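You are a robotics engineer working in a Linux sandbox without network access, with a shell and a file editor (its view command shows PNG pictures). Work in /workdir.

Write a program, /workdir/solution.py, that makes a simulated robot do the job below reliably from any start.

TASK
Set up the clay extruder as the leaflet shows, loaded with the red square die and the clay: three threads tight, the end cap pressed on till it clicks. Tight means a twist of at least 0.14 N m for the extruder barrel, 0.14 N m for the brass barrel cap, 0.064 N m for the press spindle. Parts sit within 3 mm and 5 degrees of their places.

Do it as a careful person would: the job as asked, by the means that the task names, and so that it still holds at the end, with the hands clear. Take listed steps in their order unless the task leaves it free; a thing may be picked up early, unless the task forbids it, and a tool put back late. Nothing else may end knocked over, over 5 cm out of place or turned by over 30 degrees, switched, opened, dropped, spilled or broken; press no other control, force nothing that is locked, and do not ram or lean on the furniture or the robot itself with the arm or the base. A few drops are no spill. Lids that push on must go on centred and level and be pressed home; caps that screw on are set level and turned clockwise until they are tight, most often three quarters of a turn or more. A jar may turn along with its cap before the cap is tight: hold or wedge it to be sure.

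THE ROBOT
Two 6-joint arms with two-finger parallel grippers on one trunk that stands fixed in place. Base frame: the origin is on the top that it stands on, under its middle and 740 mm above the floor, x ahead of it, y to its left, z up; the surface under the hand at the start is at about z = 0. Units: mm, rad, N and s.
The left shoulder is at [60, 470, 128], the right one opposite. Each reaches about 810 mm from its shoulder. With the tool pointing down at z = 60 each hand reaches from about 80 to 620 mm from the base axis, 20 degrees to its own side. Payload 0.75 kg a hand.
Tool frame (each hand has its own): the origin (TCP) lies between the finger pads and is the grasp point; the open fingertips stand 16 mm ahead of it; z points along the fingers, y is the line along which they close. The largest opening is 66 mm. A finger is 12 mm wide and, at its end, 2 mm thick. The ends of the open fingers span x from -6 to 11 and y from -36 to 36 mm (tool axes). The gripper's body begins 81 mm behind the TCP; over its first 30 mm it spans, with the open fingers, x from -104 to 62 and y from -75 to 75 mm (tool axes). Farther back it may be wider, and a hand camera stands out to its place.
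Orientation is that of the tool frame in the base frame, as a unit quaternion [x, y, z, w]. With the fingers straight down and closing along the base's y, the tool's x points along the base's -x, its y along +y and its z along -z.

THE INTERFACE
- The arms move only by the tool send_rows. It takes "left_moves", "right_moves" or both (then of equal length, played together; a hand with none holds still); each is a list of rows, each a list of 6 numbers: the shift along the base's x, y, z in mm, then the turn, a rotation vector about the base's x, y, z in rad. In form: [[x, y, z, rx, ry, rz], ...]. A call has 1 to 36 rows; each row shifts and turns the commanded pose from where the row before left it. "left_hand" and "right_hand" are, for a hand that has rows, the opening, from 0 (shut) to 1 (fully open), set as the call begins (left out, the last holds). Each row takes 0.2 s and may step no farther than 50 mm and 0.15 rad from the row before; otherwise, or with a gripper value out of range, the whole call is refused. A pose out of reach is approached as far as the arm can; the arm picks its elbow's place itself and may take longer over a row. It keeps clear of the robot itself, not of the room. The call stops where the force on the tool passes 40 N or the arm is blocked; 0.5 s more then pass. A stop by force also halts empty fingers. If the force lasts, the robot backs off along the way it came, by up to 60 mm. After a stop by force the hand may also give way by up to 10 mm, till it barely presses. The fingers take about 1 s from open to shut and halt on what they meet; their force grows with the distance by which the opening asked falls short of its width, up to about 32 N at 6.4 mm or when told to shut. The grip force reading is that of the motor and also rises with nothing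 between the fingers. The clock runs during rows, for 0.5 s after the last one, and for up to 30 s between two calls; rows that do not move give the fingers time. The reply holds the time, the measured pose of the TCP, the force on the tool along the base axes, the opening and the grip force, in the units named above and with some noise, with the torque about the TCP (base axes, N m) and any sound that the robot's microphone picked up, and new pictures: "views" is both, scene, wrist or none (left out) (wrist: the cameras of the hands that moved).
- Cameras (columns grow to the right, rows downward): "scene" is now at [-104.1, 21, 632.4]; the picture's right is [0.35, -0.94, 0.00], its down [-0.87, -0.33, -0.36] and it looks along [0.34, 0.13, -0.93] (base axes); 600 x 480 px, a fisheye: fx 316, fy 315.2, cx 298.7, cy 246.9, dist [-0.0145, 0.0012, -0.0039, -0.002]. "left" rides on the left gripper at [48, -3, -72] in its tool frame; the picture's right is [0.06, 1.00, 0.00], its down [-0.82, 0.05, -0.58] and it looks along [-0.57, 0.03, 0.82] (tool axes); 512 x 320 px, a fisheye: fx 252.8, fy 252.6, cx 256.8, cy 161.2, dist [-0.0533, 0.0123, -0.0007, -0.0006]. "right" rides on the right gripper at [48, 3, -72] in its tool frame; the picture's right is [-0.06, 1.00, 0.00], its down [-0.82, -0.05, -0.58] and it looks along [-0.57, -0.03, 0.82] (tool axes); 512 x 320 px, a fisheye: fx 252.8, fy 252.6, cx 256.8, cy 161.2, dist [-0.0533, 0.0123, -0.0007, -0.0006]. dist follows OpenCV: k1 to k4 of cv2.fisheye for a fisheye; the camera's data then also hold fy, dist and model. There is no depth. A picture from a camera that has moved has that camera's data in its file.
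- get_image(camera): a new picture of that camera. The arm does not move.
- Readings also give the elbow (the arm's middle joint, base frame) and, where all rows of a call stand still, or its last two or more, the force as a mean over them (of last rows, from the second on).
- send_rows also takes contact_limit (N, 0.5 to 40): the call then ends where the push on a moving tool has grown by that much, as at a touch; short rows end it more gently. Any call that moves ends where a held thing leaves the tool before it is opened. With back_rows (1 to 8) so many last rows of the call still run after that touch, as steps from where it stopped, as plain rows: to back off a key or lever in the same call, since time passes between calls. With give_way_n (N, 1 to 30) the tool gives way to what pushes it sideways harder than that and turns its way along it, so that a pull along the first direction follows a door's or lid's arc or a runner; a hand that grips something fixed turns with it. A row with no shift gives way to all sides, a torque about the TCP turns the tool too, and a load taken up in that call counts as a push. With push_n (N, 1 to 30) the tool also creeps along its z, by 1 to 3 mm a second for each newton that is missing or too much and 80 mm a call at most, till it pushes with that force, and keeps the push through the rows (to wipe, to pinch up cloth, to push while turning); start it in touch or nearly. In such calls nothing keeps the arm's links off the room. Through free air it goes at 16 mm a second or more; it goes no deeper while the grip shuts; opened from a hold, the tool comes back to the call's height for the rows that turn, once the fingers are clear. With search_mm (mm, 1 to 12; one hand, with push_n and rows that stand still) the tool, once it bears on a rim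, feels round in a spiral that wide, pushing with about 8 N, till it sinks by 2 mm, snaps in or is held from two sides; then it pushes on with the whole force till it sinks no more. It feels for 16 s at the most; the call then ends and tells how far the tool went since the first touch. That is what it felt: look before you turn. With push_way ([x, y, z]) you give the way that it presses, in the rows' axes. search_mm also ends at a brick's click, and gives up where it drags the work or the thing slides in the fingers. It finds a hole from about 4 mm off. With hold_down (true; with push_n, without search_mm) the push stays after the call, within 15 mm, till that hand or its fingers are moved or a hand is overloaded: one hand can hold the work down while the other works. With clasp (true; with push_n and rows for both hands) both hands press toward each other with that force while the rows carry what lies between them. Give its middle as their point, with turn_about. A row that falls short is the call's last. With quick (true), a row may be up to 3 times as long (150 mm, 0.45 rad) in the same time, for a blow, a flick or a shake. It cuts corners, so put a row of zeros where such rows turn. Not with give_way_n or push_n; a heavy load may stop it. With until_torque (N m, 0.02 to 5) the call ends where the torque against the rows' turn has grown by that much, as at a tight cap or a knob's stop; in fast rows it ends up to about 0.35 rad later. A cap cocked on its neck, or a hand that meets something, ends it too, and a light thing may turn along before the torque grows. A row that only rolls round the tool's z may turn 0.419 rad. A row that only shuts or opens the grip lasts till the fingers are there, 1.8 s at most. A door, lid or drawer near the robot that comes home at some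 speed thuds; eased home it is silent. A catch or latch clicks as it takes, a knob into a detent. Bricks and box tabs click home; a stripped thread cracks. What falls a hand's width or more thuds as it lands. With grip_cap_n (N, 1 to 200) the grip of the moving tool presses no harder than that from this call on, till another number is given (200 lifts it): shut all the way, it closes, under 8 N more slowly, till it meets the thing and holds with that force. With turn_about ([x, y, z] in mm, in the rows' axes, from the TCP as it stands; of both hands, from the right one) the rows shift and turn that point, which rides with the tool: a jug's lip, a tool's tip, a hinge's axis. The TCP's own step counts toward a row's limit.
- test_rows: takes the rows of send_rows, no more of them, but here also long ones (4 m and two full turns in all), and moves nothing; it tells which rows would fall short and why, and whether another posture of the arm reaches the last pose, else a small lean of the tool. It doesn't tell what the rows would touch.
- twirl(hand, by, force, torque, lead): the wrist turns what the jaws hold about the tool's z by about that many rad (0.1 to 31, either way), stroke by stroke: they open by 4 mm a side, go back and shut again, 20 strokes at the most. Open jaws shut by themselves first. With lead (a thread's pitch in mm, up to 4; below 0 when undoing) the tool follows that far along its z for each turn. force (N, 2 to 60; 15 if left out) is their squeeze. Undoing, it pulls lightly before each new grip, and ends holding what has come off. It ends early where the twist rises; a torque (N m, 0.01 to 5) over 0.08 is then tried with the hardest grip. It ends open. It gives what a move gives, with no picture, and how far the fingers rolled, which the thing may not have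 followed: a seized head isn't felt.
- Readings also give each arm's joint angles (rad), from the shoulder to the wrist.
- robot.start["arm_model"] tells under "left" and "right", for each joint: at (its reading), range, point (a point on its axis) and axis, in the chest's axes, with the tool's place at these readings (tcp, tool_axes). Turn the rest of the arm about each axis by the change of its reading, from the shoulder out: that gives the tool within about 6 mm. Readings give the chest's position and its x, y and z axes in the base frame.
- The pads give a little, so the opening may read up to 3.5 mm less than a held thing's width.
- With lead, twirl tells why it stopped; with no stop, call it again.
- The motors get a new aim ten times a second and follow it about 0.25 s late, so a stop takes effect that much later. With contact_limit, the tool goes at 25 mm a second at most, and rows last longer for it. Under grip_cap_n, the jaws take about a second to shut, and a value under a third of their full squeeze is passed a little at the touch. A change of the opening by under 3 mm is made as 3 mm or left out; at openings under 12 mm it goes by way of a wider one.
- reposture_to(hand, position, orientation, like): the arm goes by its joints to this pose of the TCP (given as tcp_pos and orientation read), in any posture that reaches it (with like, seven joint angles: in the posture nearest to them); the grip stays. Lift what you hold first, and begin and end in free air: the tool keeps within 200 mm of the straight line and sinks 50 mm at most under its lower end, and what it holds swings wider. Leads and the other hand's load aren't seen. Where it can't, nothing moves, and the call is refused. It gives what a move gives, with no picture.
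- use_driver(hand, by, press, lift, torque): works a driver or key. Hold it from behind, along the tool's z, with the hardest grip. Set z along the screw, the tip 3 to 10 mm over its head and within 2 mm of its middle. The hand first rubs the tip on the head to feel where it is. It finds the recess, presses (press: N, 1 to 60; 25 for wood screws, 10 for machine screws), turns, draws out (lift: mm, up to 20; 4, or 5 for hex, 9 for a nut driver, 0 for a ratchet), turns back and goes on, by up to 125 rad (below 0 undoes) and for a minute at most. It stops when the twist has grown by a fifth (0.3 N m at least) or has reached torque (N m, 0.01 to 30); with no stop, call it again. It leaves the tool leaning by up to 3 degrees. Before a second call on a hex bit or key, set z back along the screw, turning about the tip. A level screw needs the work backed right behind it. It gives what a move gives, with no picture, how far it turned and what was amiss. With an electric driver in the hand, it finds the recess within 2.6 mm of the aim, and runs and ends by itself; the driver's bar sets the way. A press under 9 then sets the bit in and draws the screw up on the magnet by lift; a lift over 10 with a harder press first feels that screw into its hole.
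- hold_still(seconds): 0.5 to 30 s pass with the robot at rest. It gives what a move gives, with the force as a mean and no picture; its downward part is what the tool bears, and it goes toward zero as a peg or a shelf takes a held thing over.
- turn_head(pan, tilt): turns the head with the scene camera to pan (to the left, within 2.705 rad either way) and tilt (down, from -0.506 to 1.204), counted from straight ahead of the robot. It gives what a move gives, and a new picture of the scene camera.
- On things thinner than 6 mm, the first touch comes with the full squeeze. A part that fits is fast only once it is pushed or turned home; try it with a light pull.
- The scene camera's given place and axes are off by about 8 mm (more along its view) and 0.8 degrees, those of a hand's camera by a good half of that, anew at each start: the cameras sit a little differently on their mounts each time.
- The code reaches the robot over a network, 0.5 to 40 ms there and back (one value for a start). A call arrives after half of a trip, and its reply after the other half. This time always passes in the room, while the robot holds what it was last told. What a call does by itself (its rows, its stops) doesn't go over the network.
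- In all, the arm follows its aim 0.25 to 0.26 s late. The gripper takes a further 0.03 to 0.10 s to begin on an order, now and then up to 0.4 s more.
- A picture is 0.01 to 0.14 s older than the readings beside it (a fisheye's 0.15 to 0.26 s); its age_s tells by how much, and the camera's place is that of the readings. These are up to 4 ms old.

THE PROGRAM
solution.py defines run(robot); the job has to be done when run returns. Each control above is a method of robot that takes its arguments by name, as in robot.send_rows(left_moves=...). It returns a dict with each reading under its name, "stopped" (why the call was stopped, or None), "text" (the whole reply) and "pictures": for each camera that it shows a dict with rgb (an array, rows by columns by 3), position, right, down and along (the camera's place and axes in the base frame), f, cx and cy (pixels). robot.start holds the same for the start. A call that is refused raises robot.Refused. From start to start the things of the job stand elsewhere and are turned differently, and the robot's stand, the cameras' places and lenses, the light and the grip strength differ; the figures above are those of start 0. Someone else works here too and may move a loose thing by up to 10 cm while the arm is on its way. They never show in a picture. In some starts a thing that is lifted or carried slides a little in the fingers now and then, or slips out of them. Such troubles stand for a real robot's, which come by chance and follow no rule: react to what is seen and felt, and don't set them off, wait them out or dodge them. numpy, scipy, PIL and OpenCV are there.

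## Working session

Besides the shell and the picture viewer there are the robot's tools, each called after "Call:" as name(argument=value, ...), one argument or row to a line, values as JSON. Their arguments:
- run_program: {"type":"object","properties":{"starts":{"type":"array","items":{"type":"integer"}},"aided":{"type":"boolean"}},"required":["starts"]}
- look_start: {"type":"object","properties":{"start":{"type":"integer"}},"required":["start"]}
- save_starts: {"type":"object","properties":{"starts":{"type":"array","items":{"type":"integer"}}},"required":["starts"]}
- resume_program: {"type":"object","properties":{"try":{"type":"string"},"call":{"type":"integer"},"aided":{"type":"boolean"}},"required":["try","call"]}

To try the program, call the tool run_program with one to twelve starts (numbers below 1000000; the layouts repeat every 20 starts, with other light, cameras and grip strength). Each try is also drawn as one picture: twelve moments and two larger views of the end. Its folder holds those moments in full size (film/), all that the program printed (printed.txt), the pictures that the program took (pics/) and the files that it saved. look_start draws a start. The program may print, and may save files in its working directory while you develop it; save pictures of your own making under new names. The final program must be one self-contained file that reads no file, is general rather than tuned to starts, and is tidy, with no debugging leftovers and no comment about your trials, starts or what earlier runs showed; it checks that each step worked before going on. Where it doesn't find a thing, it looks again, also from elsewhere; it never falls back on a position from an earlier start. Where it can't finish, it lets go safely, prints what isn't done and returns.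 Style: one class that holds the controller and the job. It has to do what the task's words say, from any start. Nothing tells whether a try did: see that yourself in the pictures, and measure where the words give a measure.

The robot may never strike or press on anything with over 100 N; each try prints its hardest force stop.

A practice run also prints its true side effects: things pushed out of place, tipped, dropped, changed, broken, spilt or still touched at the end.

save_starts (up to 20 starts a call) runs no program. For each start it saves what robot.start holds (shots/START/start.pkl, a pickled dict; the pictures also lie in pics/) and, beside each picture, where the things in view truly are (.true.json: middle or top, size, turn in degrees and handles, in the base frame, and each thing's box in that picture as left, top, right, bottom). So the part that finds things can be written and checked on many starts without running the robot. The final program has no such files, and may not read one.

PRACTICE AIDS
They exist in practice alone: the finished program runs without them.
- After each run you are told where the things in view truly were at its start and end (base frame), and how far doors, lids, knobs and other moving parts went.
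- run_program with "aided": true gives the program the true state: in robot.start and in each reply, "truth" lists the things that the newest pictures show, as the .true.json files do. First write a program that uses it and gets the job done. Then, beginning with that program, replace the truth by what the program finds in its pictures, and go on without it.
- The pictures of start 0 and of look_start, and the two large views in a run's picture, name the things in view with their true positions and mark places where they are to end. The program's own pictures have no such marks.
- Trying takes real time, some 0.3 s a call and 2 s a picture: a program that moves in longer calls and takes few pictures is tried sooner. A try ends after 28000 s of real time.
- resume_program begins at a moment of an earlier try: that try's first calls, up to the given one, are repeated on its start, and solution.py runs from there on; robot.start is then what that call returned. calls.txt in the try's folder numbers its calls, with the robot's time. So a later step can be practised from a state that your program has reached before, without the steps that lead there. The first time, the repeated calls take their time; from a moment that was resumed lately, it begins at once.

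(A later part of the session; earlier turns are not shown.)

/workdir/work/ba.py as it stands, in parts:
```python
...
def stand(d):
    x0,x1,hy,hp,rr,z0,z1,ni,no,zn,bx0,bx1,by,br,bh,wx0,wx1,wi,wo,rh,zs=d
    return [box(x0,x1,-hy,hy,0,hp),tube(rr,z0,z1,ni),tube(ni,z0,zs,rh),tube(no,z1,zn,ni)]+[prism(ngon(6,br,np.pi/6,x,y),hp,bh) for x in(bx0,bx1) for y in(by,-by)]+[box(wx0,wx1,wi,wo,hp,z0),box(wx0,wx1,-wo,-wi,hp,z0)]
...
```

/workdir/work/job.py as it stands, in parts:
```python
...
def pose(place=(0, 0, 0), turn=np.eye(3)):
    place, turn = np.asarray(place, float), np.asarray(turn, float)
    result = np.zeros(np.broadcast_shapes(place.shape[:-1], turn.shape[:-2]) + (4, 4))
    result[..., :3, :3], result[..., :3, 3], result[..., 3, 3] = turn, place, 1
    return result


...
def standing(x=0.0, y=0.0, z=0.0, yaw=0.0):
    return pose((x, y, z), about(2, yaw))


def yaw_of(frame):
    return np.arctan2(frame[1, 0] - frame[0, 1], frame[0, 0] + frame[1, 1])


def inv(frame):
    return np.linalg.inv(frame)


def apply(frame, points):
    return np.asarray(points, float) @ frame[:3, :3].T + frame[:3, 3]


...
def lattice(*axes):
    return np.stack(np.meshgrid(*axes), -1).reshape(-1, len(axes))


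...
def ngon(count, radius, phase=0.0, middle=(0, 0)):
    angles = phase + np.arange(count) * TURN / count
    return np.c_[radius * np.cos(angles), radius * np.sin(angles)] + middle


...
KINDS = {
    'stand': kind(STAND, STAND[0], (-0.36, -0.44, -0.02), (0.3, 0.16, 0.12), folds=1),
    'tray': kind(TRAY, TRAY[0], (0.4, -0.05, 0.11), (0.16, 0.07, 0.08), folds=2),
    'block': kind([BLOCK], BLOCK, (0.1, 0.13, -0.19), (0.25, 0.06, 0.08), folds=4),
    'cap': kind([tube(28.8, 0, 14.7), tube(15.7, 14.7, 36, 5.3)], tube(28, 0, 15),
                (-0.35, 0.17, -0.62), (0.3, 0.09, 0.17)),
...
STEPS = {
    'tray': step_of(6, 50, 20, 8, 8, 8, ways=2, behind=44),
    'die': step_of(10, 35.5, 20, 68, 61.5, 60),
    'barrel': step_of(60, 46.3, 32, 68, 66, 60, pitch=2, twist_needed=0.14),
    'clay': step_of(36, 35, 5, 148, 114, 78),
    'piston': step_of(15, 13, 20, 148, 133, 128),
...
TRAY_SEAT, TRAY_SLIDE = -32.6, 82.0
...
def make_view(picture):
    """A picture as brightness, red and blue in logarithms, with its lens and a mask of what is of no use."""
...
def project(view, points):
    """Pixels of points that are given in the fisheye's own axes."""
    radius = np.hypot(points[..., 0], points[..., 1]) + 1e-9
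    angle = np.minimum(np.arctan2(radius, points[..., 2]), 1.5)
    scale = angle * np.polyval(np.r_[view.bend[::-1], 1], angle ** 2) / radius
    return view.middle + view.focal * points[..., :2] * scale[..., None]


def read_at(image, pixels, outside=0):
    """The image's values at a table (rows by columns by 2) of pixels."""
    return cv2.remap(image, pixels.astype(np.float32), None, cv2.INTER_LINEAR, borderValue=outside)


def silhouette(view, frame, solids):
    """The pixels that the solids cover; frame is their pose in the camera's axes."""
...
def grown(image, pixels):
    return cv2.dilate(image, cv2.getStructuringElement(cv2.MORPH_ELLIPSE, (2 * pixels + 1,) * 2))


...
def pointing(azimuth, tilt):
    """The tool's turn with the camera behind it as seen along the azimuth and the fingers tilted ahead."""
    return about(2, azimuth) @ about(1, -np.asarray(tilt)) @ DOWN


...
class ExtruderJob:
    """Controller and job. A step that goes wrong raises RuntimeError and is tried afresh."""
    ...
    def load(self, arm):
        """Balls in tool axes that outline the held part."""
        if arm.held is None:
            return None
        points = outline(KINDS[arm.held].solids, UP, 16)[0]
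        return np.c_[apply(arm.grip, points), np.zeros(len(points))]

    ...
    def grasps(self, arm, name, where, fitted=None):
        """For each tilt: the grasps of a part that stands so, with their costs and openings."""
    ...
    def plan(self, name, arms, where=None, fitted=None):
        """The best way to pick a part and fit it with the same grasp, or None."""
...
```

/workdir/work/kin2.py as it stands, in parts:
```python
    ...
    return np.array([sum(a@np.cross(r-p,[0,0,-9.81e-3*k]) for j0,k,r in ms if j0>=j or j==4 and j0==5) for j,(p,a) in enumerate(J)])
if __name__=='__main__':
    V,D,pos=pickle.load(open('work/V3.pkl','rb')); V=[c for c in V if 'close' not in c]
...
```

View /workdir/work/a.png

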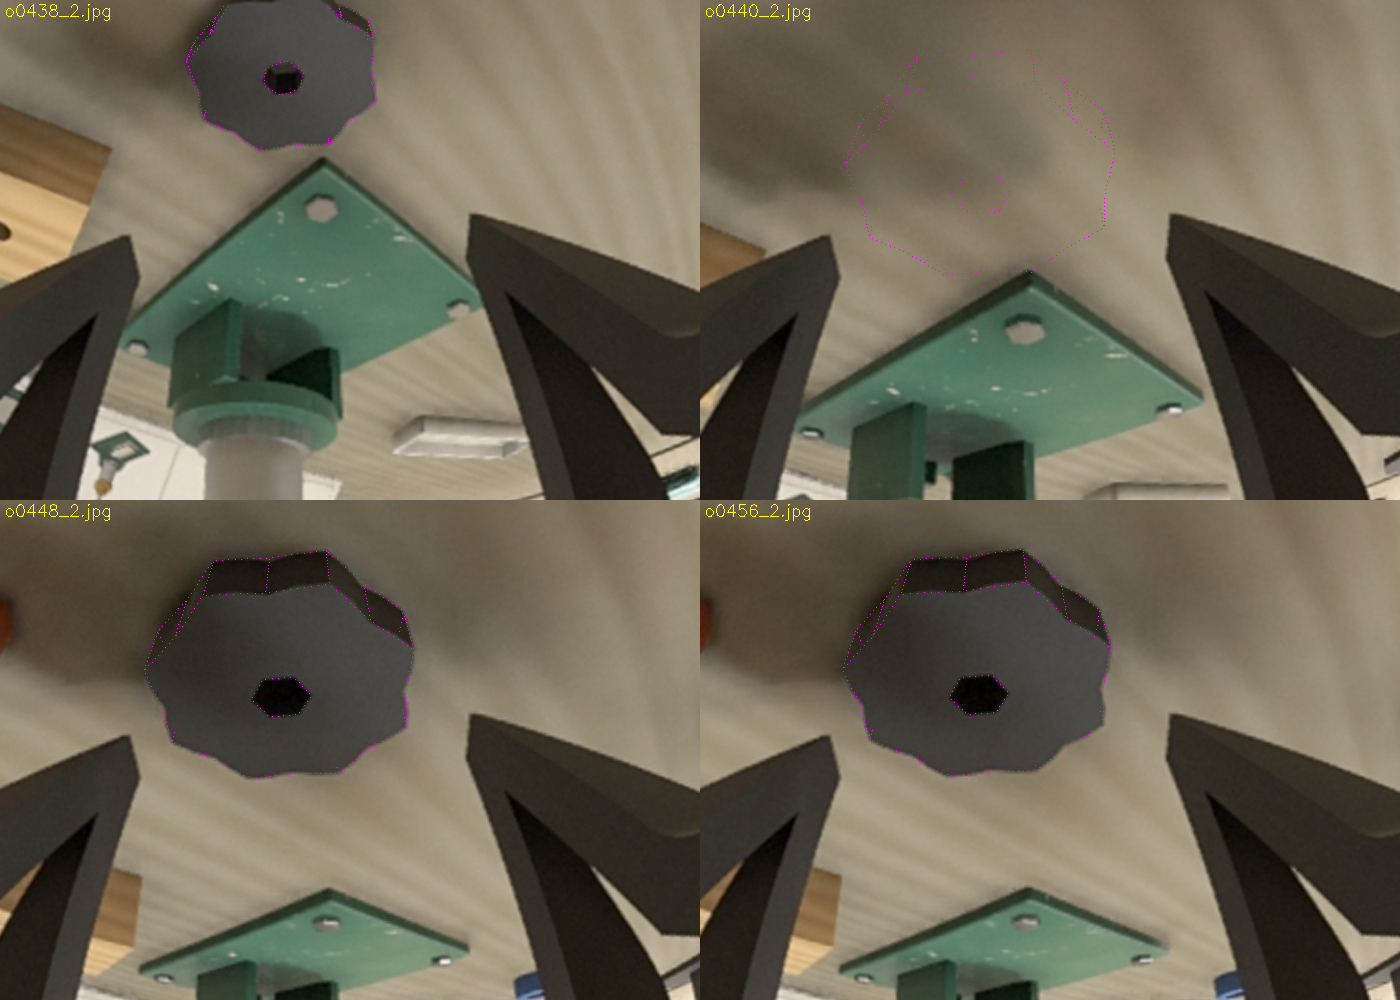

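```bash
cd /workdir/work; export OMP_NUM_THREADS=1 OPENBLAS_NUM_THREADS=1; cat > t_col.py <<'EOF'
import glob,pickle,sys
from job import *
np.set_printoptions(precision=2,suppress=True,linewidth=200)
rows=[]
for f in sorted(glob.glob('/workdir/runs/0[12]*/f*.pkl')):
    d=pickle.load(open(f,'rb'))
    if d['who']!='rate': continue
    logs=np.log(cv2.GaussianBlur(d['rgb'].astype(np.float32),(0,0),.7)+20)
    v=Record(tones=np.dstack([logs.mean(2),logs[...,0]-logs[...,1],logs[...,2]-logs[...,1]]),mask=np.unpackbits(d['mask']).reshape(320,512),focal=d['focal'],middle=d['middle'],bend=d['bend'])
    th=KINDS[d['name']]
    patch=(silhouette(v,d['frame'],[th.patch])>0)&(v.mask==0)
    whole=silhouette(v,d['frame'],th.solids)
    around=(grown(whole,12)>grown(whole,3))&(v.mask==0)
    ground=lattice(np.arange(100,460,8),np.arange(-440,440,8),[0])
    px=project(v,apply(inv(d['cam']),ground))[None]
    tab=np.median(read_at(v.tones,px)[read_at(v.mask,px,1)==0],0)
    if patch.sum()<5: continue
    rows.append((d['name'],f[14:],d['found'],tab,np.median(v.tones[patch],0)-tab-th.colour,np.median(v.tones[around],0)-tab))
for r in sorted(rows,key=lambda r:r[0]): print(r[0],r[1],round(r[2],2),r[3],r[4],r[5])
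EOF
python t_col.py | awk 'NR%1==0' | cut -c1-120 | tail -75
```

```text
barrel 012_start0/f0139_2.pkl 0.78 [ 5.01  0.09 -0.21] [ 0.04  0.01 -0.  ] [-0.06  0.01 -0.  ]
barrel 012_start0/f0141_2.pkl 0.73 [ 5.05  0.09 -0.2 ] [-0.13  0.01 -0.01] [-0.09  0.01 -0.01]
barrel 015_start0/f0079_2.pkl 0.85 [ 4.95  0.09 -0.21] [ 0.04  0.02 -0.01] [-0.06  0.02 -0.  ]
barrel 015_start0/f0081_2.pkl 0.73 [ 4.95  0.09 -0.2 ] [-0.11  0.01 -0.01] [-0.08  0.02 -0.01]
barrel 018_start0/f0079_2.pkl 0.81 [ 4.96  0.09 -0.21] [ 0.06  0.02 -0.01] [-0.05  0.02 -0.  ]
barrel 018_start0/f0081_2.pkl 0.74 [ 4.95  0.09 -0.2 ] [-0.05  0.01 -0.01] [-0.08  0.02 -0.01]
barrel 022_start0/f0071_2.pkl 0.83 [ 4.87  0.09 -0.21] [ 0.07  0.02 -0.01] [-0.05  0.02 -0.  ]
barrel 022_start0/f0073_2.pkl 0.7 [ 4.94  0.09 -0.2 ] [-0.08  0.01 -0.01] [-0.08  0.02 -0.01]
barrel 022_start4/f0076_2.pkl 0.82 [ 5.17  0.12 -0.24] [-0.22  0.03 -0.07] [-0.41 -0.    0.02]
barrel 022_start4/f0078_2.pkl 0.75 [ 5.26  0.12 -0.24] [-0.24  0.02 -0.06] [-0.37 -0.    0.01]
barrel 023_start0/f0076_2.pkl 0.83 [ 4.9   0.09 -0.21] [ 0.07  0.02 -0.01] [-0.05  0.02 -0.  ]
barrel 023_start0/f0078_2.pkl 0.73 [ 4.85  0.09 -0.2 ] [-0.06  0.02 -0.01] [-0.08  0.02 -0.01]
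barrel 023_start4/f0067_2.pkl 0.8 [ 5.14  0.12 -0.24] [-0.22  0.02 -0.06] [-0.4  -0.    0.02]
barrel 023_start4/f0073_2.pkl 0.82 [ 5.14  0.12 -0.24] [-0.18  0.03 -0.05] [-0.42 -0.    0.02]
barrel 023_start4/f0079_2.pkl 0.82 [ 5.26  0.12 -0.24] [-0.19  0.03 -0.07] [-0.43 -0.    0.01]
barrel 023_start4/f0081_2.pkl 0.75 [ 5.24  0.12 -0.24] [-0.25  0.02 -0.06] [-0.37 -0.    0.01]
block 023_start0/f0319_2.pkl 0.97 [ 4.95  0.08 -0.18] [-0.13 -0.03  0.05] [-0.13  0.01 -0.02]
block 023_start0/f0321_2.pkl 0.97 [ 4.95  0.08 -0.18] [-0.16  0.    0.01] [-0.07  0.01 -0.02]
cap 022_start0/f0232_2.pkl 0.85 [ 5.14  0.09 -0.18] [-0.3   0.04 -0.15] [-0.31  0.01 -0.03]
cap 022_start0/f0234_2.pkl 0.77 [ 5.1   0.09 -0.18] [-0.37  0.06 -0.14] [-0.31  0.01 -0.03]
cap 022_start4/f0327_2.pkl 0.8 [ 5.11  0.11 -0.24] [-0.43  0.02  0.01] [-0.51  0.02 -0.02]
cap 022_start4/f0333_2.pkl 0.77 [ 5.2   0.11 -0.24] [-0.39  0.03 -0.02] [-0.51  0.02 -0.02]
cap 022_start4/f0339_2.pkl 0.75 [ 5.22  0.11 -0.24] [-0.37  0.02 -0.04] [-0.5   0.02 -0.02]
cap 022_start4/f0341_2.pkl 0.77 [ 5.12  0.11 -0.23] [-0.81  0.03 -0.05] [-0.62  0.01 -0.01]
cap 023_start0/f0230_2.pkl 0.84 [ 5.13  0.09 -0.18] [-0.3   0.05 -0.15] [-0.3   0.01 -0.03]
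cap 023_start0/f0232_2.pkl 0.79 [ 5.08  0.09 -0.18] [-0.37  0.06 -0.14] [-0.32  0.01 -0.03]
clay 022_start0/f0171_2.pkl 0.97 [ 5.12  0.09 -0.19] [-0.14 -0.01 -0.  ] [-0.17  0.01 -0.02]
clay 022_start0/f0173_2.pkl 0.81 [ 5.05  0.09 -0.18] [-0.48 -0.01 -0.  ] [-0.22  0.01 -0.02]
clay 022_start4/f0259_2.pkl 0.93 [ 5.31  0.12 -0.23] [-0.39  0.02 -0.02] [-0.28  0.01 -0.02]
clay 022_start4/f0261_2.pkl 0.83 [ 5.2   0.12 -0.23] [-0.51  0.02 -0.02] [-0.39  0.01 -0.01]
clay 023_start0/f0165_2.pkl 0.96 [ 5.1   0.09 -0.19] [-0.15 -0.01 -0.  ] [-0.18  0.01 -0.02]
clay 023_start0/f0167_2.pkl 0.83 [ 5.13  0.09 -0.18] [-0.51 -0.01 -0.01] [-0.2   0.01 -0.02]
clay 023_start4/f0154_2.pkl 0.91 [ 5.22  0.12 -0.23] [-0.37  0.01 -0.02] [-0.27  0.01 -0.02]
clay 023_start4/f0156_2.pkl 0.83 [ 5.31  0.12 -0.23] [-0.5   0.02 -0.03] [-0.39  0.01 -0.01]
clay 023_start4/f0168_2.pkl 0.98 [ 5.22  0.12 -0.23] [-0.38  0.01 -0.02] [-0.27  0.01 -0.02]
clay 023_start4/f0170_2.pkl 0.83 [ 5.22  0.12 -0.23] [-0.52  0.02 -0.03] [-0.39  0.01 -0.01]
die 012_start0/f0082_2.pkl 0.74 [ 4.96  0.09 -0.2 ] [-0.3   0.2  -0.02] [-0.27  0.03 -0.02]
die 012_start0/f0084_2.pkl 0.04 [ 5.06  0.1  -0.2 ] [-0.04 -0.58 -0.08] [-0.25  0.02 -0.04]
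die 012_start0/f0090_2.pkl 0.79 [ 5.06  0.1  -0.19] [-0.43  0.16 -0.04] [-0.31  0.02 -0.02]
die 012_start0/f0092_2.pkl 0.69 [ 5.1  0.1 -0.2] [-0.43  0.2  -0.04] [-0.39  0.03 -0.01]
die 014_start6/f0042_2.pkl 0.77 [ 4.99  0.11 -0.24] [-0.16  0.12  0.02] [-0.19  0.02  0.  ]
die 014_start6/f0044_2.pkl 0.77 [ 4.99  0.11 -0.24] [-0.39  0.23 -0.02] [-0.33  0.03 -0.  ]
die 015_start0/f0037_2.pkl 0.76 [ 4.95  0.09 -0.2 ] [-0.31  0.21 -0.03] [-0.28  0.03 -0.01]
die 015_start0/f0039_2.pkl 0.77 [ 4.99  0.1  -0.21] [-0.36  0.22 -0.03] [-0.37  0.03 -0.01]
die 018_start0/f0039_2.pkl 0.76 [ 4.96  0.09 -0.21] [-0.31  0.22 -0.02] [-0.29  0.03 -0.01]
die 018_start0/f0041_2.pkl 0.79 [ 4.97  0.1  -0.21] [-0.37  0.22 -0.03] [-0.39  0.02 -0.01]
die 018_start8/f0042_2.pkl 0.71 [ 5.08  0.19 -0.26] [-0.23 -0.01  0.05] [-0.44  0.02  0.01]
die 018_start8/f0044_2.pkl 0.8 [ 5.11  0.19 -0.26] [-0.65  0.05 -0.01] [-0.71  0.02  0.01]
die 022_start0/f0039_2.pkl 0.78 [ 4.96  0.09 -0.21] [-0.32  0.21 -0.03] [-0.3   0.03 -0.01]
die 022_start0/f0041_2.pkl 0.8 [ 4.96  0.1  -0.21] [-0.37  0.22 -0.03] [-0.39  0.02 -0.01]
die 022_start4/f0040_2.pkl 0.77 [ 5.07  0.12 -0.24] [-0.38  0.16 -0.01] [-0.26  0.02  0.  ]
die 022_start4/f0042_2.pkl 0.71 [ 5.07  0.12 -0.24] [-0.4   0.18 -0.02] [-0.39  0.01  0.  ]
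die 023_start0/f0039_2.pkl 0.77 [ 4.96  0.09 -0.21] [-0.31  0.21 -0.03] [-0.3   0.03 -0.01]
die 023_start0/f0041_2.pkl 0.81 [ 4.97  0.1  -0.2 ] [-0.37  0.22 -0.03] [-0.39  0.02 -0.01]
die 023_start4/f0040_2.pkl 0.71 [ 5.06  0.12 -0.24] [-0.36  0.16 -0.01] [-0.25  0.02  0.  ]
die 023_start4/f0042_2.pkl 0.73 [ 5.06  0.12 -0.24] [-0.39  0.18 -0.02] [-0.39  0.01  0.  ]
piston 022_start0/f0206_2.pkl 0.76 [ 5.08  0.09 -0.19] [-0.32  0.03 -0.05] [-0.32  0.03 -0.03]
piston 022_start0/f0208_2.pkl 0.68 [ 5.19  0.09 -0.18] [-0.46  0.04 -0.07] [-0.35  0.02 -0.04]
piston 022_start4/f0293_2.pkl 0.8 [ 4.94  0.09 -0.24] [-0.17  0.04 -0.01] [-0.11  0.04 -0.01]
piston 022_start4/f0295_2.pkl 0.65 [ 4.83  0.11 -0.25] [-0.12  0.02 -0.  ] [-0.12  0.01  0.01]
piston 023_start0/f0196_2.pkl 0.76 [ 5.05  0.09 -0.19] [-0.3   0.03 -0.05] [-0.31  0.02 -0.03]
piston 023_start0/f0198_2.pkl 0.72 [ 5.13  0.09 -0.18] [-0.43  0.04 -0.07] [-0.35  0.03 -0.04]
piston 023_start4/f0195_2.pkl 0.82 [ 5.06  0.09 -0.24] [-0.16  0.04 -0.01] [-0.09  0.04 -0.01]
piston 023_start4/f0197_2.pkl 0.65 [ 4.8   0.11 -0.25] [-0.09  0.02 -0.  ] [-0.09  0.01  0.01]
wheel 024_start0/f0438_2.pkl 0.82 [ 4.88  0.08 -0.2 ] [ 0.02 -0.    0.02] [-0.26  0.01  0.01]
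wheel 024_start0/f0440_2.pkl 0.03 [ 4.86  0.08 -0.19] [ 0.51  0.07 -0.15] [-0.24  0.02 -0.02]
wheel 024_start0/f0446_2.pkl 0.82 [ 4.86  0.08 -0.19] [ 0.   -0.    0.01] [-0.18  0.01  0.  ]
wheel 024_start0/f0448_2.pkl 0.77 [ 4.9   0.08 -0.19] [-0.15  0.02 -0.01] [-0.39  0.02 -0.01]
wheel 024_start0/f0454_2.pkl 0.84 [ 4.88  0.08 -0.2 ] [ 0.   -0.    0.01] [-0.18  0.01  0.  ]
wheel 024_start0/f0456_2.pkl 0.77 [ 4.92  0.08 -0.19] [-0.15  0.02 -0.01] [-0.39  0.02 -0.01]
```

```bash
cd /workdir/work; export OMP_NUM_THREADS=1 OPENBLAS_NUM_THREADS=1; python - <<'EOF'
import json
T=json.load(open('truth.json'))
print(type(T), list(T.keys())[:3] if isinstance(T,dict) else len(T))
k=list(T.keys())[0] if isinstance(T,dict) else 0
print(str(T[k])[:700])
EOF
cat t_survey.py | head -40
```

```text
<class 'dict'> ['0', '1', '2']
{'catch tray': {'name': 'catch tray', 'centre': [354.0, 218.0, 9.0], 'size': [50.0, 130.0, 18.0], 'yaw': -155.0, 'tilt': 0, 'foot_top_z': [0.0, 18.0], 'box': [429, 34, 502, 116]}, 'square die': {'name': 'square die', 'centre': [488.0, 328.0, 9.0], 'size': [36.0, 36.0, 18.0], 'yaw': -71.0, 'tilt': 0, 'foot_top_z': [0.0, 18.0], 'box': [473, 134, 488, 153]}, 'terracotta clay roll': {'name': 'terracotta clay roll', 'centre': [33.0, 147.0, 25.0], 'size': [35.0, 35.0, 50.0], 'yaw': 127.0, 'tilt': 0, 'foot_top_z': [0.0, 50.0]}, 'piston': {'name': 'piston', 'centre': [124.0, 51.0, 16.0], 'size': [36.0, 36.0, 32.0], 'yaw': -53.0, 'tilt': 0, 'foot_top_z': [0.0, 32.0], 'box': [376, -92, 416, -66]}, 'ha
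import sys,pickle,json,time; sys.path.insert(0,'work')
src=''.join(open(f'work/src/{n}.py').read() for n in ('00_geometry','10_shapes','20_things','30_vision')); exec(src)
np.set_printoptions(precision=2,suppress=True,linewidth=200)
N={'tray':'catch tray','block':'spindle block','cap':'brass barrel cap','wheel':'hand wheel','barrel':'extruder barrel','clay':'terracotta clay roll','die':'square die'}
TR=json.load(open('work/truth.json'))
for s in (0,4,6,8,13,19):
    t0=time.time()
    v=make_view(pickle.load(open(f'runs/005_start{s}/scene.pkl','rb'))['pictures']['scene']); cam=v.given
    px=project(v,apply(inv(cam),lattice(np.arange(80,450,10),np.arange(-350,350,10),[0]))); v.table=np.median(read_at(v.tones,px[None])[0],0)
    out=[]
    for name,k in KINDS.items():
        if name=='spindle': continue
        t=TR[str(s)].get(N.get(name,name)); tp=np.array(t['centre'][:2]) if t else np.array(TR[str(s)]['round die']['centre'][:2])+[100,-200]
        res=[]
        for P in colour_peaks(v,cam,k,(-100,520,-500,500),4):
            pl=lambda z:inv(cam)@P@standing(*z)
            r=fit(v,k.solids,pl,np.zeros(4),np.diag([10,10,8,.1])**2,(3,2,2),lattice(span(10,1.5),span(10,1.5),[0]))
            Q=P@standing(*r.state); res.append((norm(Q[:2,3]-tp),r.found,colour_score(v,pl(r.state),k)))
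        g=[r for r in res if r[0]<30]; b=[r for r in res if r[0]>=30]
        f=lambda L:'%.2f/%.2f'%max(L,key=lambda r:r[1]+r[2])[1:] if L else '-'
        out.append(f'{name[:5]} {f(g)}|{f(b)}')
    print(s,'%.1fs'%(time.time()-t0),' '.join(out))
```

```bash
cd /workdir/work; export OMP_NUM_THREADS=1 OPENBLAS_NUM_THREADS=1; cat > off.py <<'EOF'
import sys,pickle,json,time
from job import *
np.set_printoptions(precision=1,suppress=True,linewidth=220)
TN={'tray':'catch tray','block':'spindle block','cap':'brass barrel cap','wheel':'hand wheel','barrel':'extruder barrel','clay':'terracotta clay roll','die':'square die','spindle':'press spindle'}
TR=json.load(open('/workdir/work/truth.json'))
def make(s):
    st=pickle.load(open(f'/workdir/shots/{s}/start.pkl','rb'))
    j=ExtruderJob(Record(start=st)); T=TR[str(s)]
    c=T['round die']['centre']; j.stand=standing(c[0]+100,c[1]-200)
    for n in KINDS:
        t=T.get(TN.get(n,n))
        if t: j.places[n]=standing(t['centre'][0],t['centre'][1],6*(n=='spindle'),np.radians(t['yaw']+90*(n=='tray')))
    t=T.get('leaflet')
    if t: j.leaflet=standing(t['centre'][0],t['centre'][1],0,np.radians(t['yaw']))
    for a in j.arms:
        j.reply=dict(j.reply); P=pose((300,400*a.side,240),pointing(-.3*a.side,0))
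        j.reply[a.name+'_tcp_pos']=P[:3,3]; j.reply[a.name+'_orientation']=Rotation.from_matrix(P[:3,:3]).as_quat()
    return j
EOF
cat > t_plan.py <<'EOF'
from off import *
for s in range(20):
    j=make(s); out=[]; t0=time.time()
    if s==0: print(TR['0']['leaflet'], {n:(w[:2,3]) for n,w in j.places.items()})
    for n in STEPS:
        if n not in j.places: out.append(n+':?'); continue
        p=j.plan(n,j.arms); w=j.places.pop(n)
        out.append(f"{n[:3]}:"+(f"{p.arm.name[0]}{p.tilt*100:.0f}/{p.cost:.1f}" if p else f"NONE{w[:2,3].round().astype(int).tolist()}"))
        j.fitted[n]=standing(TRAY_SEAT*(n=='tray'),0,STEPS[n].seat)
    print(s,j.stand[:2,3].astype(int).tolist(),'blk',(j.places['block']-j.stand)[:2,3].astype(int).tolist(),' '.join(out),f'{time.time()-t0:.0f}s')
EOF
python t_plan.py
```

```text
{'name': 'leaflet', 'centre': [610.0, 28.0, 133.0], 'size': [420.0, 193.0, 265.0], 'yaw': -93.0, 'tilt': 0, 'foot_top_z': [0.0, 265.0], 'box': [228, 158, 471, 356]} {'tray': array([354., 218.]), 'block': array([ 322., -168.]), 'cap': array([275.,  95.]), 'wheel': array([ 221., -119.]), 'barrel': array([344., 399.]), 'clay': array([ 33., 147.]), 'die': array([488., 328.]), 'round die': array([250., 180.]), 'triangle die': array([250., 320.]), 'piston': array([124.,  51.]), 'end cap': array([ 205., -241.]), 'spindle': array([ 322., -168.])}
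0 [350, -20] blk [-28, -148] tra:l0/0.9 die:l52/2.1 bar:l52/4.7 cla:r39/1.0 pis:r26/0.7 cap:r39/2.5 spi:r39/2.5 whe:r39/1.6 end:r39/1.5 2s
1 [350, -20] blk [95, -82] tra:l0/1.1 die:r0/0.1 bar:l26/2.6 cla:l39/1.0 pis:NONE[442, 136] cap:r26/1.6 spi:r39/2.4 whe:r39/1.3 end:r39/1.3 2s
2 [350, -70] blk [-42, -108] tra:r0/0.9 die:r0/0.0 bar:r52/1.9 cla:l52/1.6 pis:r0/0.0 cap:r0/0.4 spi:r13/1.3 whe:r26/0.7 end:r26/0.7 2s
3 [350, 80] blk [50, -115] tra:l0/0.8 die:l0/0.3 bar:l0/0.7 cla:NONE[454, 61] pis:l0/0.0 cap:r52/6.8 spi:l39/3.1 whe:NONE[490, -275] end:NONE[436, -165] 2s
4 [300, -20] blk [-50, -127] tra:NONE[285, 173] die:l13/0.3 bar:r26/1.2 cla:l26/0.7 pis:l26/0.7 cap:r13/0.8 spi:r26/1.7 whe:r26/1.1 end:r26/1.2 2s
5 [350, -70] blk [-13, -123] tra:l13/3.5 die:r0/0.0 bar:r26/1.1 cla:r26/0.8 pis:r0/0.0 cap:r0/0.4 spi:r13/1.3 whe:r26/0.7 end:NONE[456, 47] 2s
6 [250, -20] blk [-13, -140] tra:l0/1.1 die:l0/0.0 bar:NONE[400, 18] cla:l26/0.7 pis:r0/0.0 cap:l13/1.1 spi:r13/1.0 whe:r13/1.2 end:r26/0.7 2s
7 [350, -20] blk [46, -146] tra:r0/0.9 die:l13/0.6 bar:l26/2.0 cla:l39/1.0 pis:r13/0.6 cap:r26/1.6 spi:NONE[396, -166] whe:r39/1.4 end:r39/1.3 2s
8 [250, 80] blk [-19, -184] tra:l0/1.1 die:l0/1.3 bar:l0/0.6 cla:l0/0.0 pis:l0/0.0 cap:l52/2.9 spi:l39/1.6 whe:r52/2.8 end:l13/0.4 2s
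9 [300, 30] blk [-63, -185] tra:l0/1.1 die:l0/0.0 bar:NONE[405, -74] cla:l13/0.3 pis:l0/0.1 cap:l0/0.6 spi:l52/2.8 whe:r52/2.1 end:r39/2.0 2s
10 [350, 30] blk [-60, -185] tra:r52/6.2 die:l0/0.0 bar:l13/0.8 cla:l26/0.7 pis:l26/0.7 cap:r39/2.6 spi:r52/3.6 whe:l39/1.1 end:l39/1.0 2s
11 [250, 80] blk [52, -178] tra:l0/1.0 die:l0/0.2 bar:NONE[363, 75] cla:l0/0.0 pis:l0/0.0 cap:r39/2.9 spi:l52/3.4 whe:r52/2.9 end:r52/2.3 2s
12 [250, 80] blk [-65, -164] tra:NONE[198, 175] die:l13/0.7 bar:l52/2.5 cla:NONE[368, 217] pis:r39/1.0 cap:r39/2.9 spi:l26/1.1 whe:r52/2.5 end:r52/2.8 2s
13 [300, 80] blk [45, -109] tra:l0/1.3 die:l0/0.5 bar:l0/0.5 cla:l0/0.0 pis:l0/0.0 cap:l52/1.9 spi:l52/6.7 whe:NONE[239, -273] end:l39/1.0 2s
14 [350, 80] blk [50, -126] tra:l0/0.8 die:l0/0.3 bar:NONE[468, 75] cla:l0/0.0 pis:l0/0.0 cap:r52/10.4 spi:l52/4.5 whe:NONE[278, -322] end:l26/2.0 2s
15 [300, 30] blk [72, -127] tra:l0/0.9 die:l52/1.5 bar:l52/2.7 cla:l13/0.8 pis:NONE[382, 109] cap:l26/1.8 spi:r52/2.8 whe:r52/2.2 end:l26/0.7 3s
16 [350, -20] blk [-87, -105] tra:r0/0.8 die:l13/0.6 bar:l26/2.0 cla:l39/1.0 pis:r13/0.6 cap:r26/1.6 spi:r39/2.4 whe:r39/1.4 end:r39/1.2 2s
17 [350, 80] blk [-94, -105] tra:NONE[328, 171] die:l26/1.9 bar:l39/2.6 cla:l0/0.1 pis:NONE[437, 39] cap:NONE[163, -255] spi:l13/0.9 whe:NONE[406, -325] end:NONE[422, -246] 2s
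18 [350, 80] blk [28, -144] tra:l0/0.9 die:l0/0.2 bar:l0/0.5 cla:l0/0.0 pis:l26/0.7 cap:l52/3.1 spi:l52/2.3 whe:NONE[478, -119] end:NONE[254, -300] 2s
19 [350, 30] blk [20, -117] tra:NONE[322, 140] die:l0/0.0 bar:l13/0.8 cla:l26/0.7 pis:r39/1.0 cap:l13/1.2 spi:r52/3.6 whe:r52/2.5 end:r52/3.0 2s
```

```bash
cd /workdir/work; export OMP_NUM_THREADS=1 OPENBLAS_NUM_THREADS=1; sed -i "s/np.radians(t\['yaw'\]))$/np.radians(t['yaw']+90))/" off.py; grep -h "stand .*leaflet" ../runs/02[23]*/log.txt | head -3; cat > t_plan.py <<'EOF'
from off import *
def pk(j,n):
    return ' '.join(f"{a.name[0]}"+"%.1f/%d"%min((o.costs.min(),o.tilt*100) for o in j.grasps(a,n,j.places[n])) for a in j.arms)
for s in range(20):
    j=make(s); j0=make(s); out=[]; t0=time.time()
    for n in STEPS:
        p=j.plan(n,j.arms); w=j.places[n]
        if not p or p.cost>4.5: out.append(f"\n    {n}: {p and round(p.cost,1)} at {w[:2,3].round().astype(int).tolist()} rel {(w-j.stand)[:2,3].astype(int).tolist()} pick now {pk(j,n)} | first {pk(j0,n)}")
        j.places.pop(n); j.fitted[n]=standing(TRAY_SEAT*(n=='tray'),0,STEPS[n].seat)
    print(s,j.stand[:2,3].astype(int).tolist(),j.leaflet[:2,3],np.degrees(yaw_of(j.leaflet)).round(),''.join(out))
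EOF
python t_plan.py
```

```text
0 [350, -20] [610.  28.] -3.0 
1 [350, -20] [626.  91.] -1.0 Traceback (most recent call last):
  File "/workdir/work/t_plan.py", line 10, in <module>
    print(s,j.stand[:2,3].astype(int).tolist(),j.leaflet[:2,3],np.degrees(yaw_of(j.leaflet)).round(),''.join(out))
                                               ~~~~~~~~~^^^^^^
TypeError: 'NoneType' object is not subscriptable
```

```bash
cd /workdir/work; export OMP_NUM_THREADS=1 OPENBLAS_NUM_THREADS=1; grep -h "leaflet" ../runs/0*/log.txt | head -8 | cut -c1-200; sed -i 's/j.leaflet\[:2,3\],np.degrees(yaw_of(j.leaflet)).round(),/j.leaflet is not None and (j.leaflet[:2,3],np.degrees(yaw_of(j.leaflet)).round()),/' t_plan.py; python t_plan.py | sed 's/array//; s/np.float64//'
```

```text
[4] stand [359.8  -5. ] 1.2 true [350. -20.] leaflet [622.  51.] -3.0 ([610.0, 28.0, 133.0], -93.0, 0, [0.0, 265.0])
0 [350, -20] (([610.,  28.]), (-3.0)) 
1 [350, -20] (([626.,  91.]), (-1.0)) 
2 [350, -70] False 
3 [350, 80] (([639., 129.]), (2.0)) 
    cap: 6.2 at [141, -322] rel [-209, -402] pick now linf/0 r0.0/0 | first linf/0 r0.0/0
    wheel: None at [490, -275] rel [140, -355] pick now linf/0 r0.0/0 | first linf/0 r0.0/0
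    end cap: None at [436, -165] rel [86, -245] pick now linf/0 r0.0/0 | first linf/0 r0.0/0
4 [300, -20] (([608.,   5.]), (2.0)) 
    tray: None at [285, 173] rel [-15, 193] pick now l0.0/0 r2.1/52 | first l0.0/0 r2.1/52
5 [350, -70] (([626.,  39.]), (-9.0)) 
    end cap: None at [456, 47] rel [106, 117] pick now l0.5/13 rinf/0 | first l0.5/13 r1.3/52
6 [250, -20] (([554.,  16.]), (-2.0)) 
7 [350, -20] (([ 584., -104.]), (4.0)) 
8 [250, 80] (([526.,  95.]), (4.0)) 
9 [300, 30] (([577., -66.]), (-3.0)) 
10 [350, 30] (([662.,  25.]), (1.0)) 
11 [250, 80] (([530.,  61.]), (2.0)) 
12 [250, 80] (([503., 179.]), (2.0)) 
    tray: None at [198, 175] rel [-52, 95] pick now linf/0 rinf/0 | first linf/0 rinf/0
13 [300, 80] (([566.,  76.]), (3.0)) 
    wheel: None at [239, -273] rel [-61, -353] pick now linf/0 r0.0/0 | first linf/0 r0.0/0
14 [350, 80] (([630.,  66.]), (-3.0)) 
    cap: 5.6 at [433, -257] rel [83, -337] pick now linf/0 r0.0/0 | first linf/0 r0.0/0
    wheel: None at [278, -322] rel [-72, -402] pick now linf/0 r0.0/0 | first linf/0 r0.0/0
15 [300, 30] (([560.,  61.]), (-1.0)) 
16 [350, -20] (([644., -73.]), (2.0)) 
17 [350, 80] (([600.,  90.]), (2.0)) 
    tray: None at [328, 171] rel [-22, 91] pick now linf/0 rinf/0 | first linf/0 rinf/0
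    cap: 5.8 at [163, -255] rel [-187, -335] pick now linf/0 r0.0/0 | first linf/0 r0.0/0
    wheel: None at [406, -325] rel [56, -405] pick now linf/0 r0.0/0 | first linf/0 r0.0/0
    end cap: None at [422, -246] rel [72, -326] pick now linf/0 r0.0/0 | first linf/0 r0.0/0
18 [350, 80] (([629.,  69.]), (0.0)) 
    wheel: None at [478, -119] rel [128, -199] pick now linf/0 r0.0/0 | first linf/0 r0.0/0
    end cap: None at [254, -300] rel [-96, -380] pick now linf/0 r0.0/0 | first linf/0 r0.0/0
19 [350, 30] (([624., -77.]), (10.0)) 
    tray: None at [322, 140] rel [-28, 110] pick now l0.4/0 rinf/0 | first l0.4/0 rinf/0
```

```bash
cd /workdir/work; export OMP_NUM_THREADS=1 OPENBLAS_NUM_THREADS=1; cat > top.py <<'EOF'
from off import *
def draw(j,label,extra=()):
    S=1.0; im=np.full((470,620,3),255,np.uint8); c=j.stand[:2,3]
    f=lambda p:(int(310-(p[1]-c[1])*S),int(210-(p[0]-c[0])*S))
    items=[(n,KINDS[n].solids,w) for n,w in j.places.items()]+[('',STAND,j.stand)]+list(extra)
    if j.leaflet is not None: items.append(('',[box(-86,96,-210,210,0,1)],j.leaflet))
    for n,sol,w in items:
        for s in sol:
            P=ngon(30,s.outer) if s.kind=='tube' else s.corners
            cv2.polylines(im,[np.array([f(p) for p in apply(w,np.c_[P,0*P[:,0]])])],True,(0,0,0),1)
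        cv2.putText(im,n,f(w[:2,3]),0,.4,(200,0,0),1)
    cv2.polylines(im,[np.array([f(p) for p in apply(j.stand,[(-180,-25,0),(-180,25,0),(-110,25,0),(-110,-25,0)])])],True,(0,0,255),1)
    cv2.putText(im,label,(5,15),0,.6,(0,0,255),1); cv2.rectangle(im,(0,0),(619,469),(0,0,0),1)
    return im
if __name__=='__main__':
    L=[int(a) for a in sys.argv[1:]]; ims=[draw(make(s),str(s)) for s in L]
    cv2.imwrite('a.png',np.vstack([np.hstack(ims[i:i+2]) for i in range(0,len(ims),2)]))
EOF
python top.py 4 12 17 19
```

```text
(no output)
```

View /workdir/work/a.png

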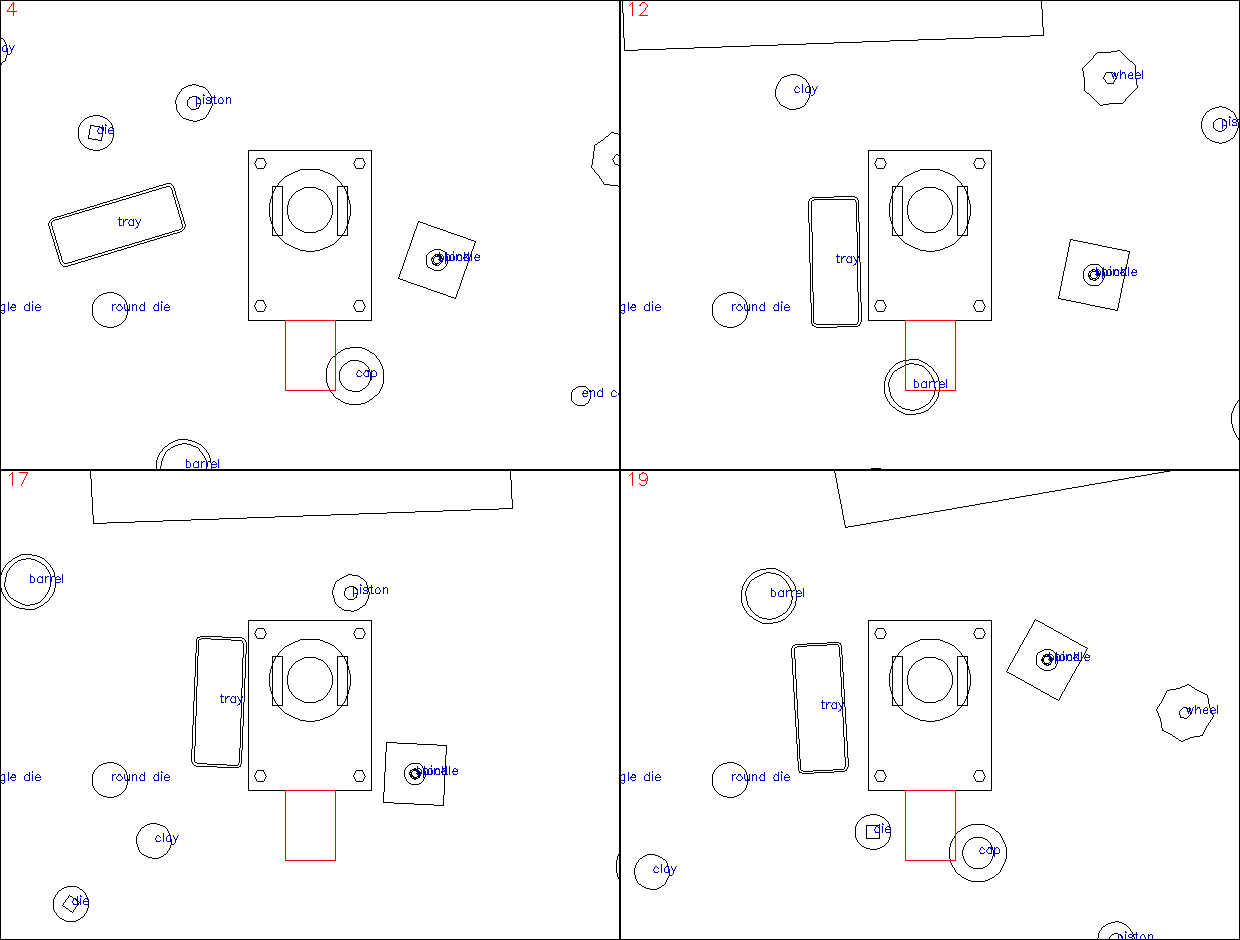

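```bash
cd /workdir; grep -h -i "short" runs/019_start8/log.txt runs/020_start8/log.txt runs/019_start8/printed.txt runs/020_start8/printed.txt | head -6 | cut -c1-420; cat runs/020_start8/solution.py | head -40; grep -h "SOUND" runs/*/log.txt | sort | uniq -c | sort -rn | head -5 | cut -c1-200; grep -E " tw " runs/024_start0/log.txt | tail -12 | cut -c1-150
```

```text
[5] ['stopped', 'text', 'left hand would fall short', 'truth', 'pictures'] left hand would fall short: row 18, 19, 20, 21, 22, 23, 24, 25, 26, 27, 28, 29, 30, 31, 32, 33, 34, 35 (row 18: the arm would meet the robot's body; short by 7.0 mm and 0.0 rad; no clear posture reaches the last pose from here)
[6] ['stopped', 'text', 'left hand would fall short', 'truth', 'pictures'] left hand would fall short: row 18, 19, 20, 21, 22, 23, 24, 25, 26, 27, 28, 29, 30, 31, 32, 33, 34, 35 (row 18: the arm would meet the robot's body; short by 7.0 mm and 0.0 rad; no clear posture reaches the last pose from here)
[7] ['stopped', 'text', 'left hand would fall short', 'truth', 'pictures'] left hand would fall short: row 20, 21, 22, 23, 24, 25, 26, 27, 28, 29, 30, 31, 32, 33, 34, 35 (row 20: the arm would meet the robot's body; short by 8.0 mm and 0.0 rad; no clear posture reaches the last pose from here)
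import sys; sys.path.insert(0,'/workdir/work')
from dev import *
def run(robot):
    j=Dev(Proxy(robot)); rng=np.random.default_rng(0)
    def go():
        for a in j.arms: j.park(a)
        a=j.arms[0]; f=lambda q:forward(a.shoulder,q)[0]
        def cmd(qs):
            b=a.command; rows=[]
            for q in qs:
                T=f(q); rows.append(untwist(pose(T[:3,3]-b[:3,3],T[:3,:3]@b[:3,:3].T))); b=T
            j.send(a,rows+[STILL])
        for P0 in (pose((350,0,200),pointing(-1,.13)),pose((300,80,120),pointing(-1,0))):
            j.travel(a,j.postures(a,P0)); j.relax(a)
            q=inverse(a.shoulder,a.command); p0=j.tool(a)[:3,3]; c0=f(q)[:3,3]; R=about(2,q[0])
            log('q',j.posture(a).round(2).tolist())
            for name,seq in (('hop14',[14,14,0]),('ramp',[16,16,12,8,4,0]),('hop8',[8,8,0]),('dither',[12,12,-10,-10,8,8,-6,-6,0]),('plain',[0])):
                E=[]
                for k in range(10):
                    d=np.r_[0,0,0,rng.uniform(-.01,.01,2),0]
                    cmd([q+d+np.array([0,0,0,1,1,0])*s/1000 for s in seq])
                    E.append(((j.tool(a)[:3,3]-p0)-(f(q+d)[:3,3]-c0))@R)
                E=np.array(E); log(name,'mean',E.mean(0),'sd',E.std(0).round(2).tolist(),'rad',E[:,0],'tan',E[:,1])
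    guard(go)
[405] tw 3.694 [-0.07, 0.06] [0.03, 0.02] [ -3.2   0.9 162.2] 20.9 
[410] tw 3.841 [-0.06, 0.08] [0.04, 0.04] [ -0.2  -0.5 160.5] 20.5 
[412] tw 3.857 [-0.1, 0.13] [-0.0, 0.08] [ -0.5  -0.  160.6] 20.5 ([350.0, -20.0, 207.0], -38.0, 0, [162.0, 251.0])
[414] tw 3.873 [0.02, 0.16] [0.11, 0.1] [ -0.3  -0.2 160.5] 20.5 ([350.0, -20.0, 207.0], -43.0, 0, [162.0, 251.0])
[415] tw 3.889 [-0.12, 0.11] [-0.03, 0.05] [ -0.4  -0.3 160.2] 20.5 
[417] tw 3.905 [0.07, 0.31] [0.17, 0.25] [ -0.1  -0.2 160. ] 20.3 ([350.0, -20.0, 207.0], -51.0, 0, [162.0, 251.0])
[419] tw 3.92 [0.08, 0.31] [0.18, 0.24] [  0.2  -0.2 160.1] 20.3 ([350.0, -20.0, 207.0], -54.0, 0, [162.0, 251.0])
[421] tw 3.936 [0.09, 0.3] [0.19, 0.23] [  0.2   0.2 160.1] 20.7 ([350.0, -20.0, 207.0], -54.0, 0, [162.0, 251.0])
[423] tw 3.952 [0.02, 0.21] [0.11, 0.14] [  0.8   0.4 160.5] 20.9 ([350.0, -20.0, 207.0], -54.0, 0, [162.0, 251.0])
[425] tw 3.968 [-0.06, 0.21] [0.04, 0.14] [  0.4   0.5 160.5] 20.7 ([350.0, -20.0, 207.0], -54.0, 0, [162.0, 251.0])
[427] tw 3.984 [-0.02, 0.18] [0.07, 0.11] [ -0.1   0.2 160.5] 20.5 ([350.0, -20.0, 207.0], -54.0, 0, [162.0, 251.0])
[429] tw 4.0 [0.1, 0.38] [0.19, 0.31] [  0.3  -0.2 160.4] 20.3 ([350.0, -20.0, 207.0], -54.0, 0, [162.0, 251.0])
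```

View /workdir/start0/pics/000_scene.png

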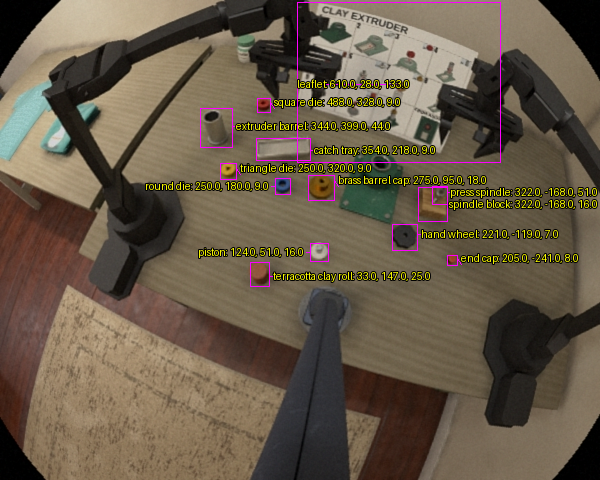

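```bash
cd /workdir/work; export OMP_NUM_THREADS=1 OPENBLAS_NUM_THREADS=1; python - <<'EOF'
from off import *
ims=[]
for s in range(20):
    st=pickle.load(open(f'/workdir/shots/{s}/start.pkl','rb')); p=st['pictures']['scene']; v=make_view(p)
    ys,xs=np.meshgrid(np.arange(700,-700,-4.),np.arange(750,-130,-4.))
    g=np.dstack([xs,ys,0*xs]); im=read_at(p['rgb'],project(v,apply(inv(v.given),g)))[:,:,::-1].copy()
    im=(255*(im/255.)**.7).astype(np.uint8); cv2.putText(im,str(s),(3,15),0,.5,(0,255,255),1); ims.append(im)
cv2.imwrite('a.png',np.vstack([np.hstack(ims[i:i+4]) for i in range(0,20,4)]))
EOF
```

```text
(no output)
```

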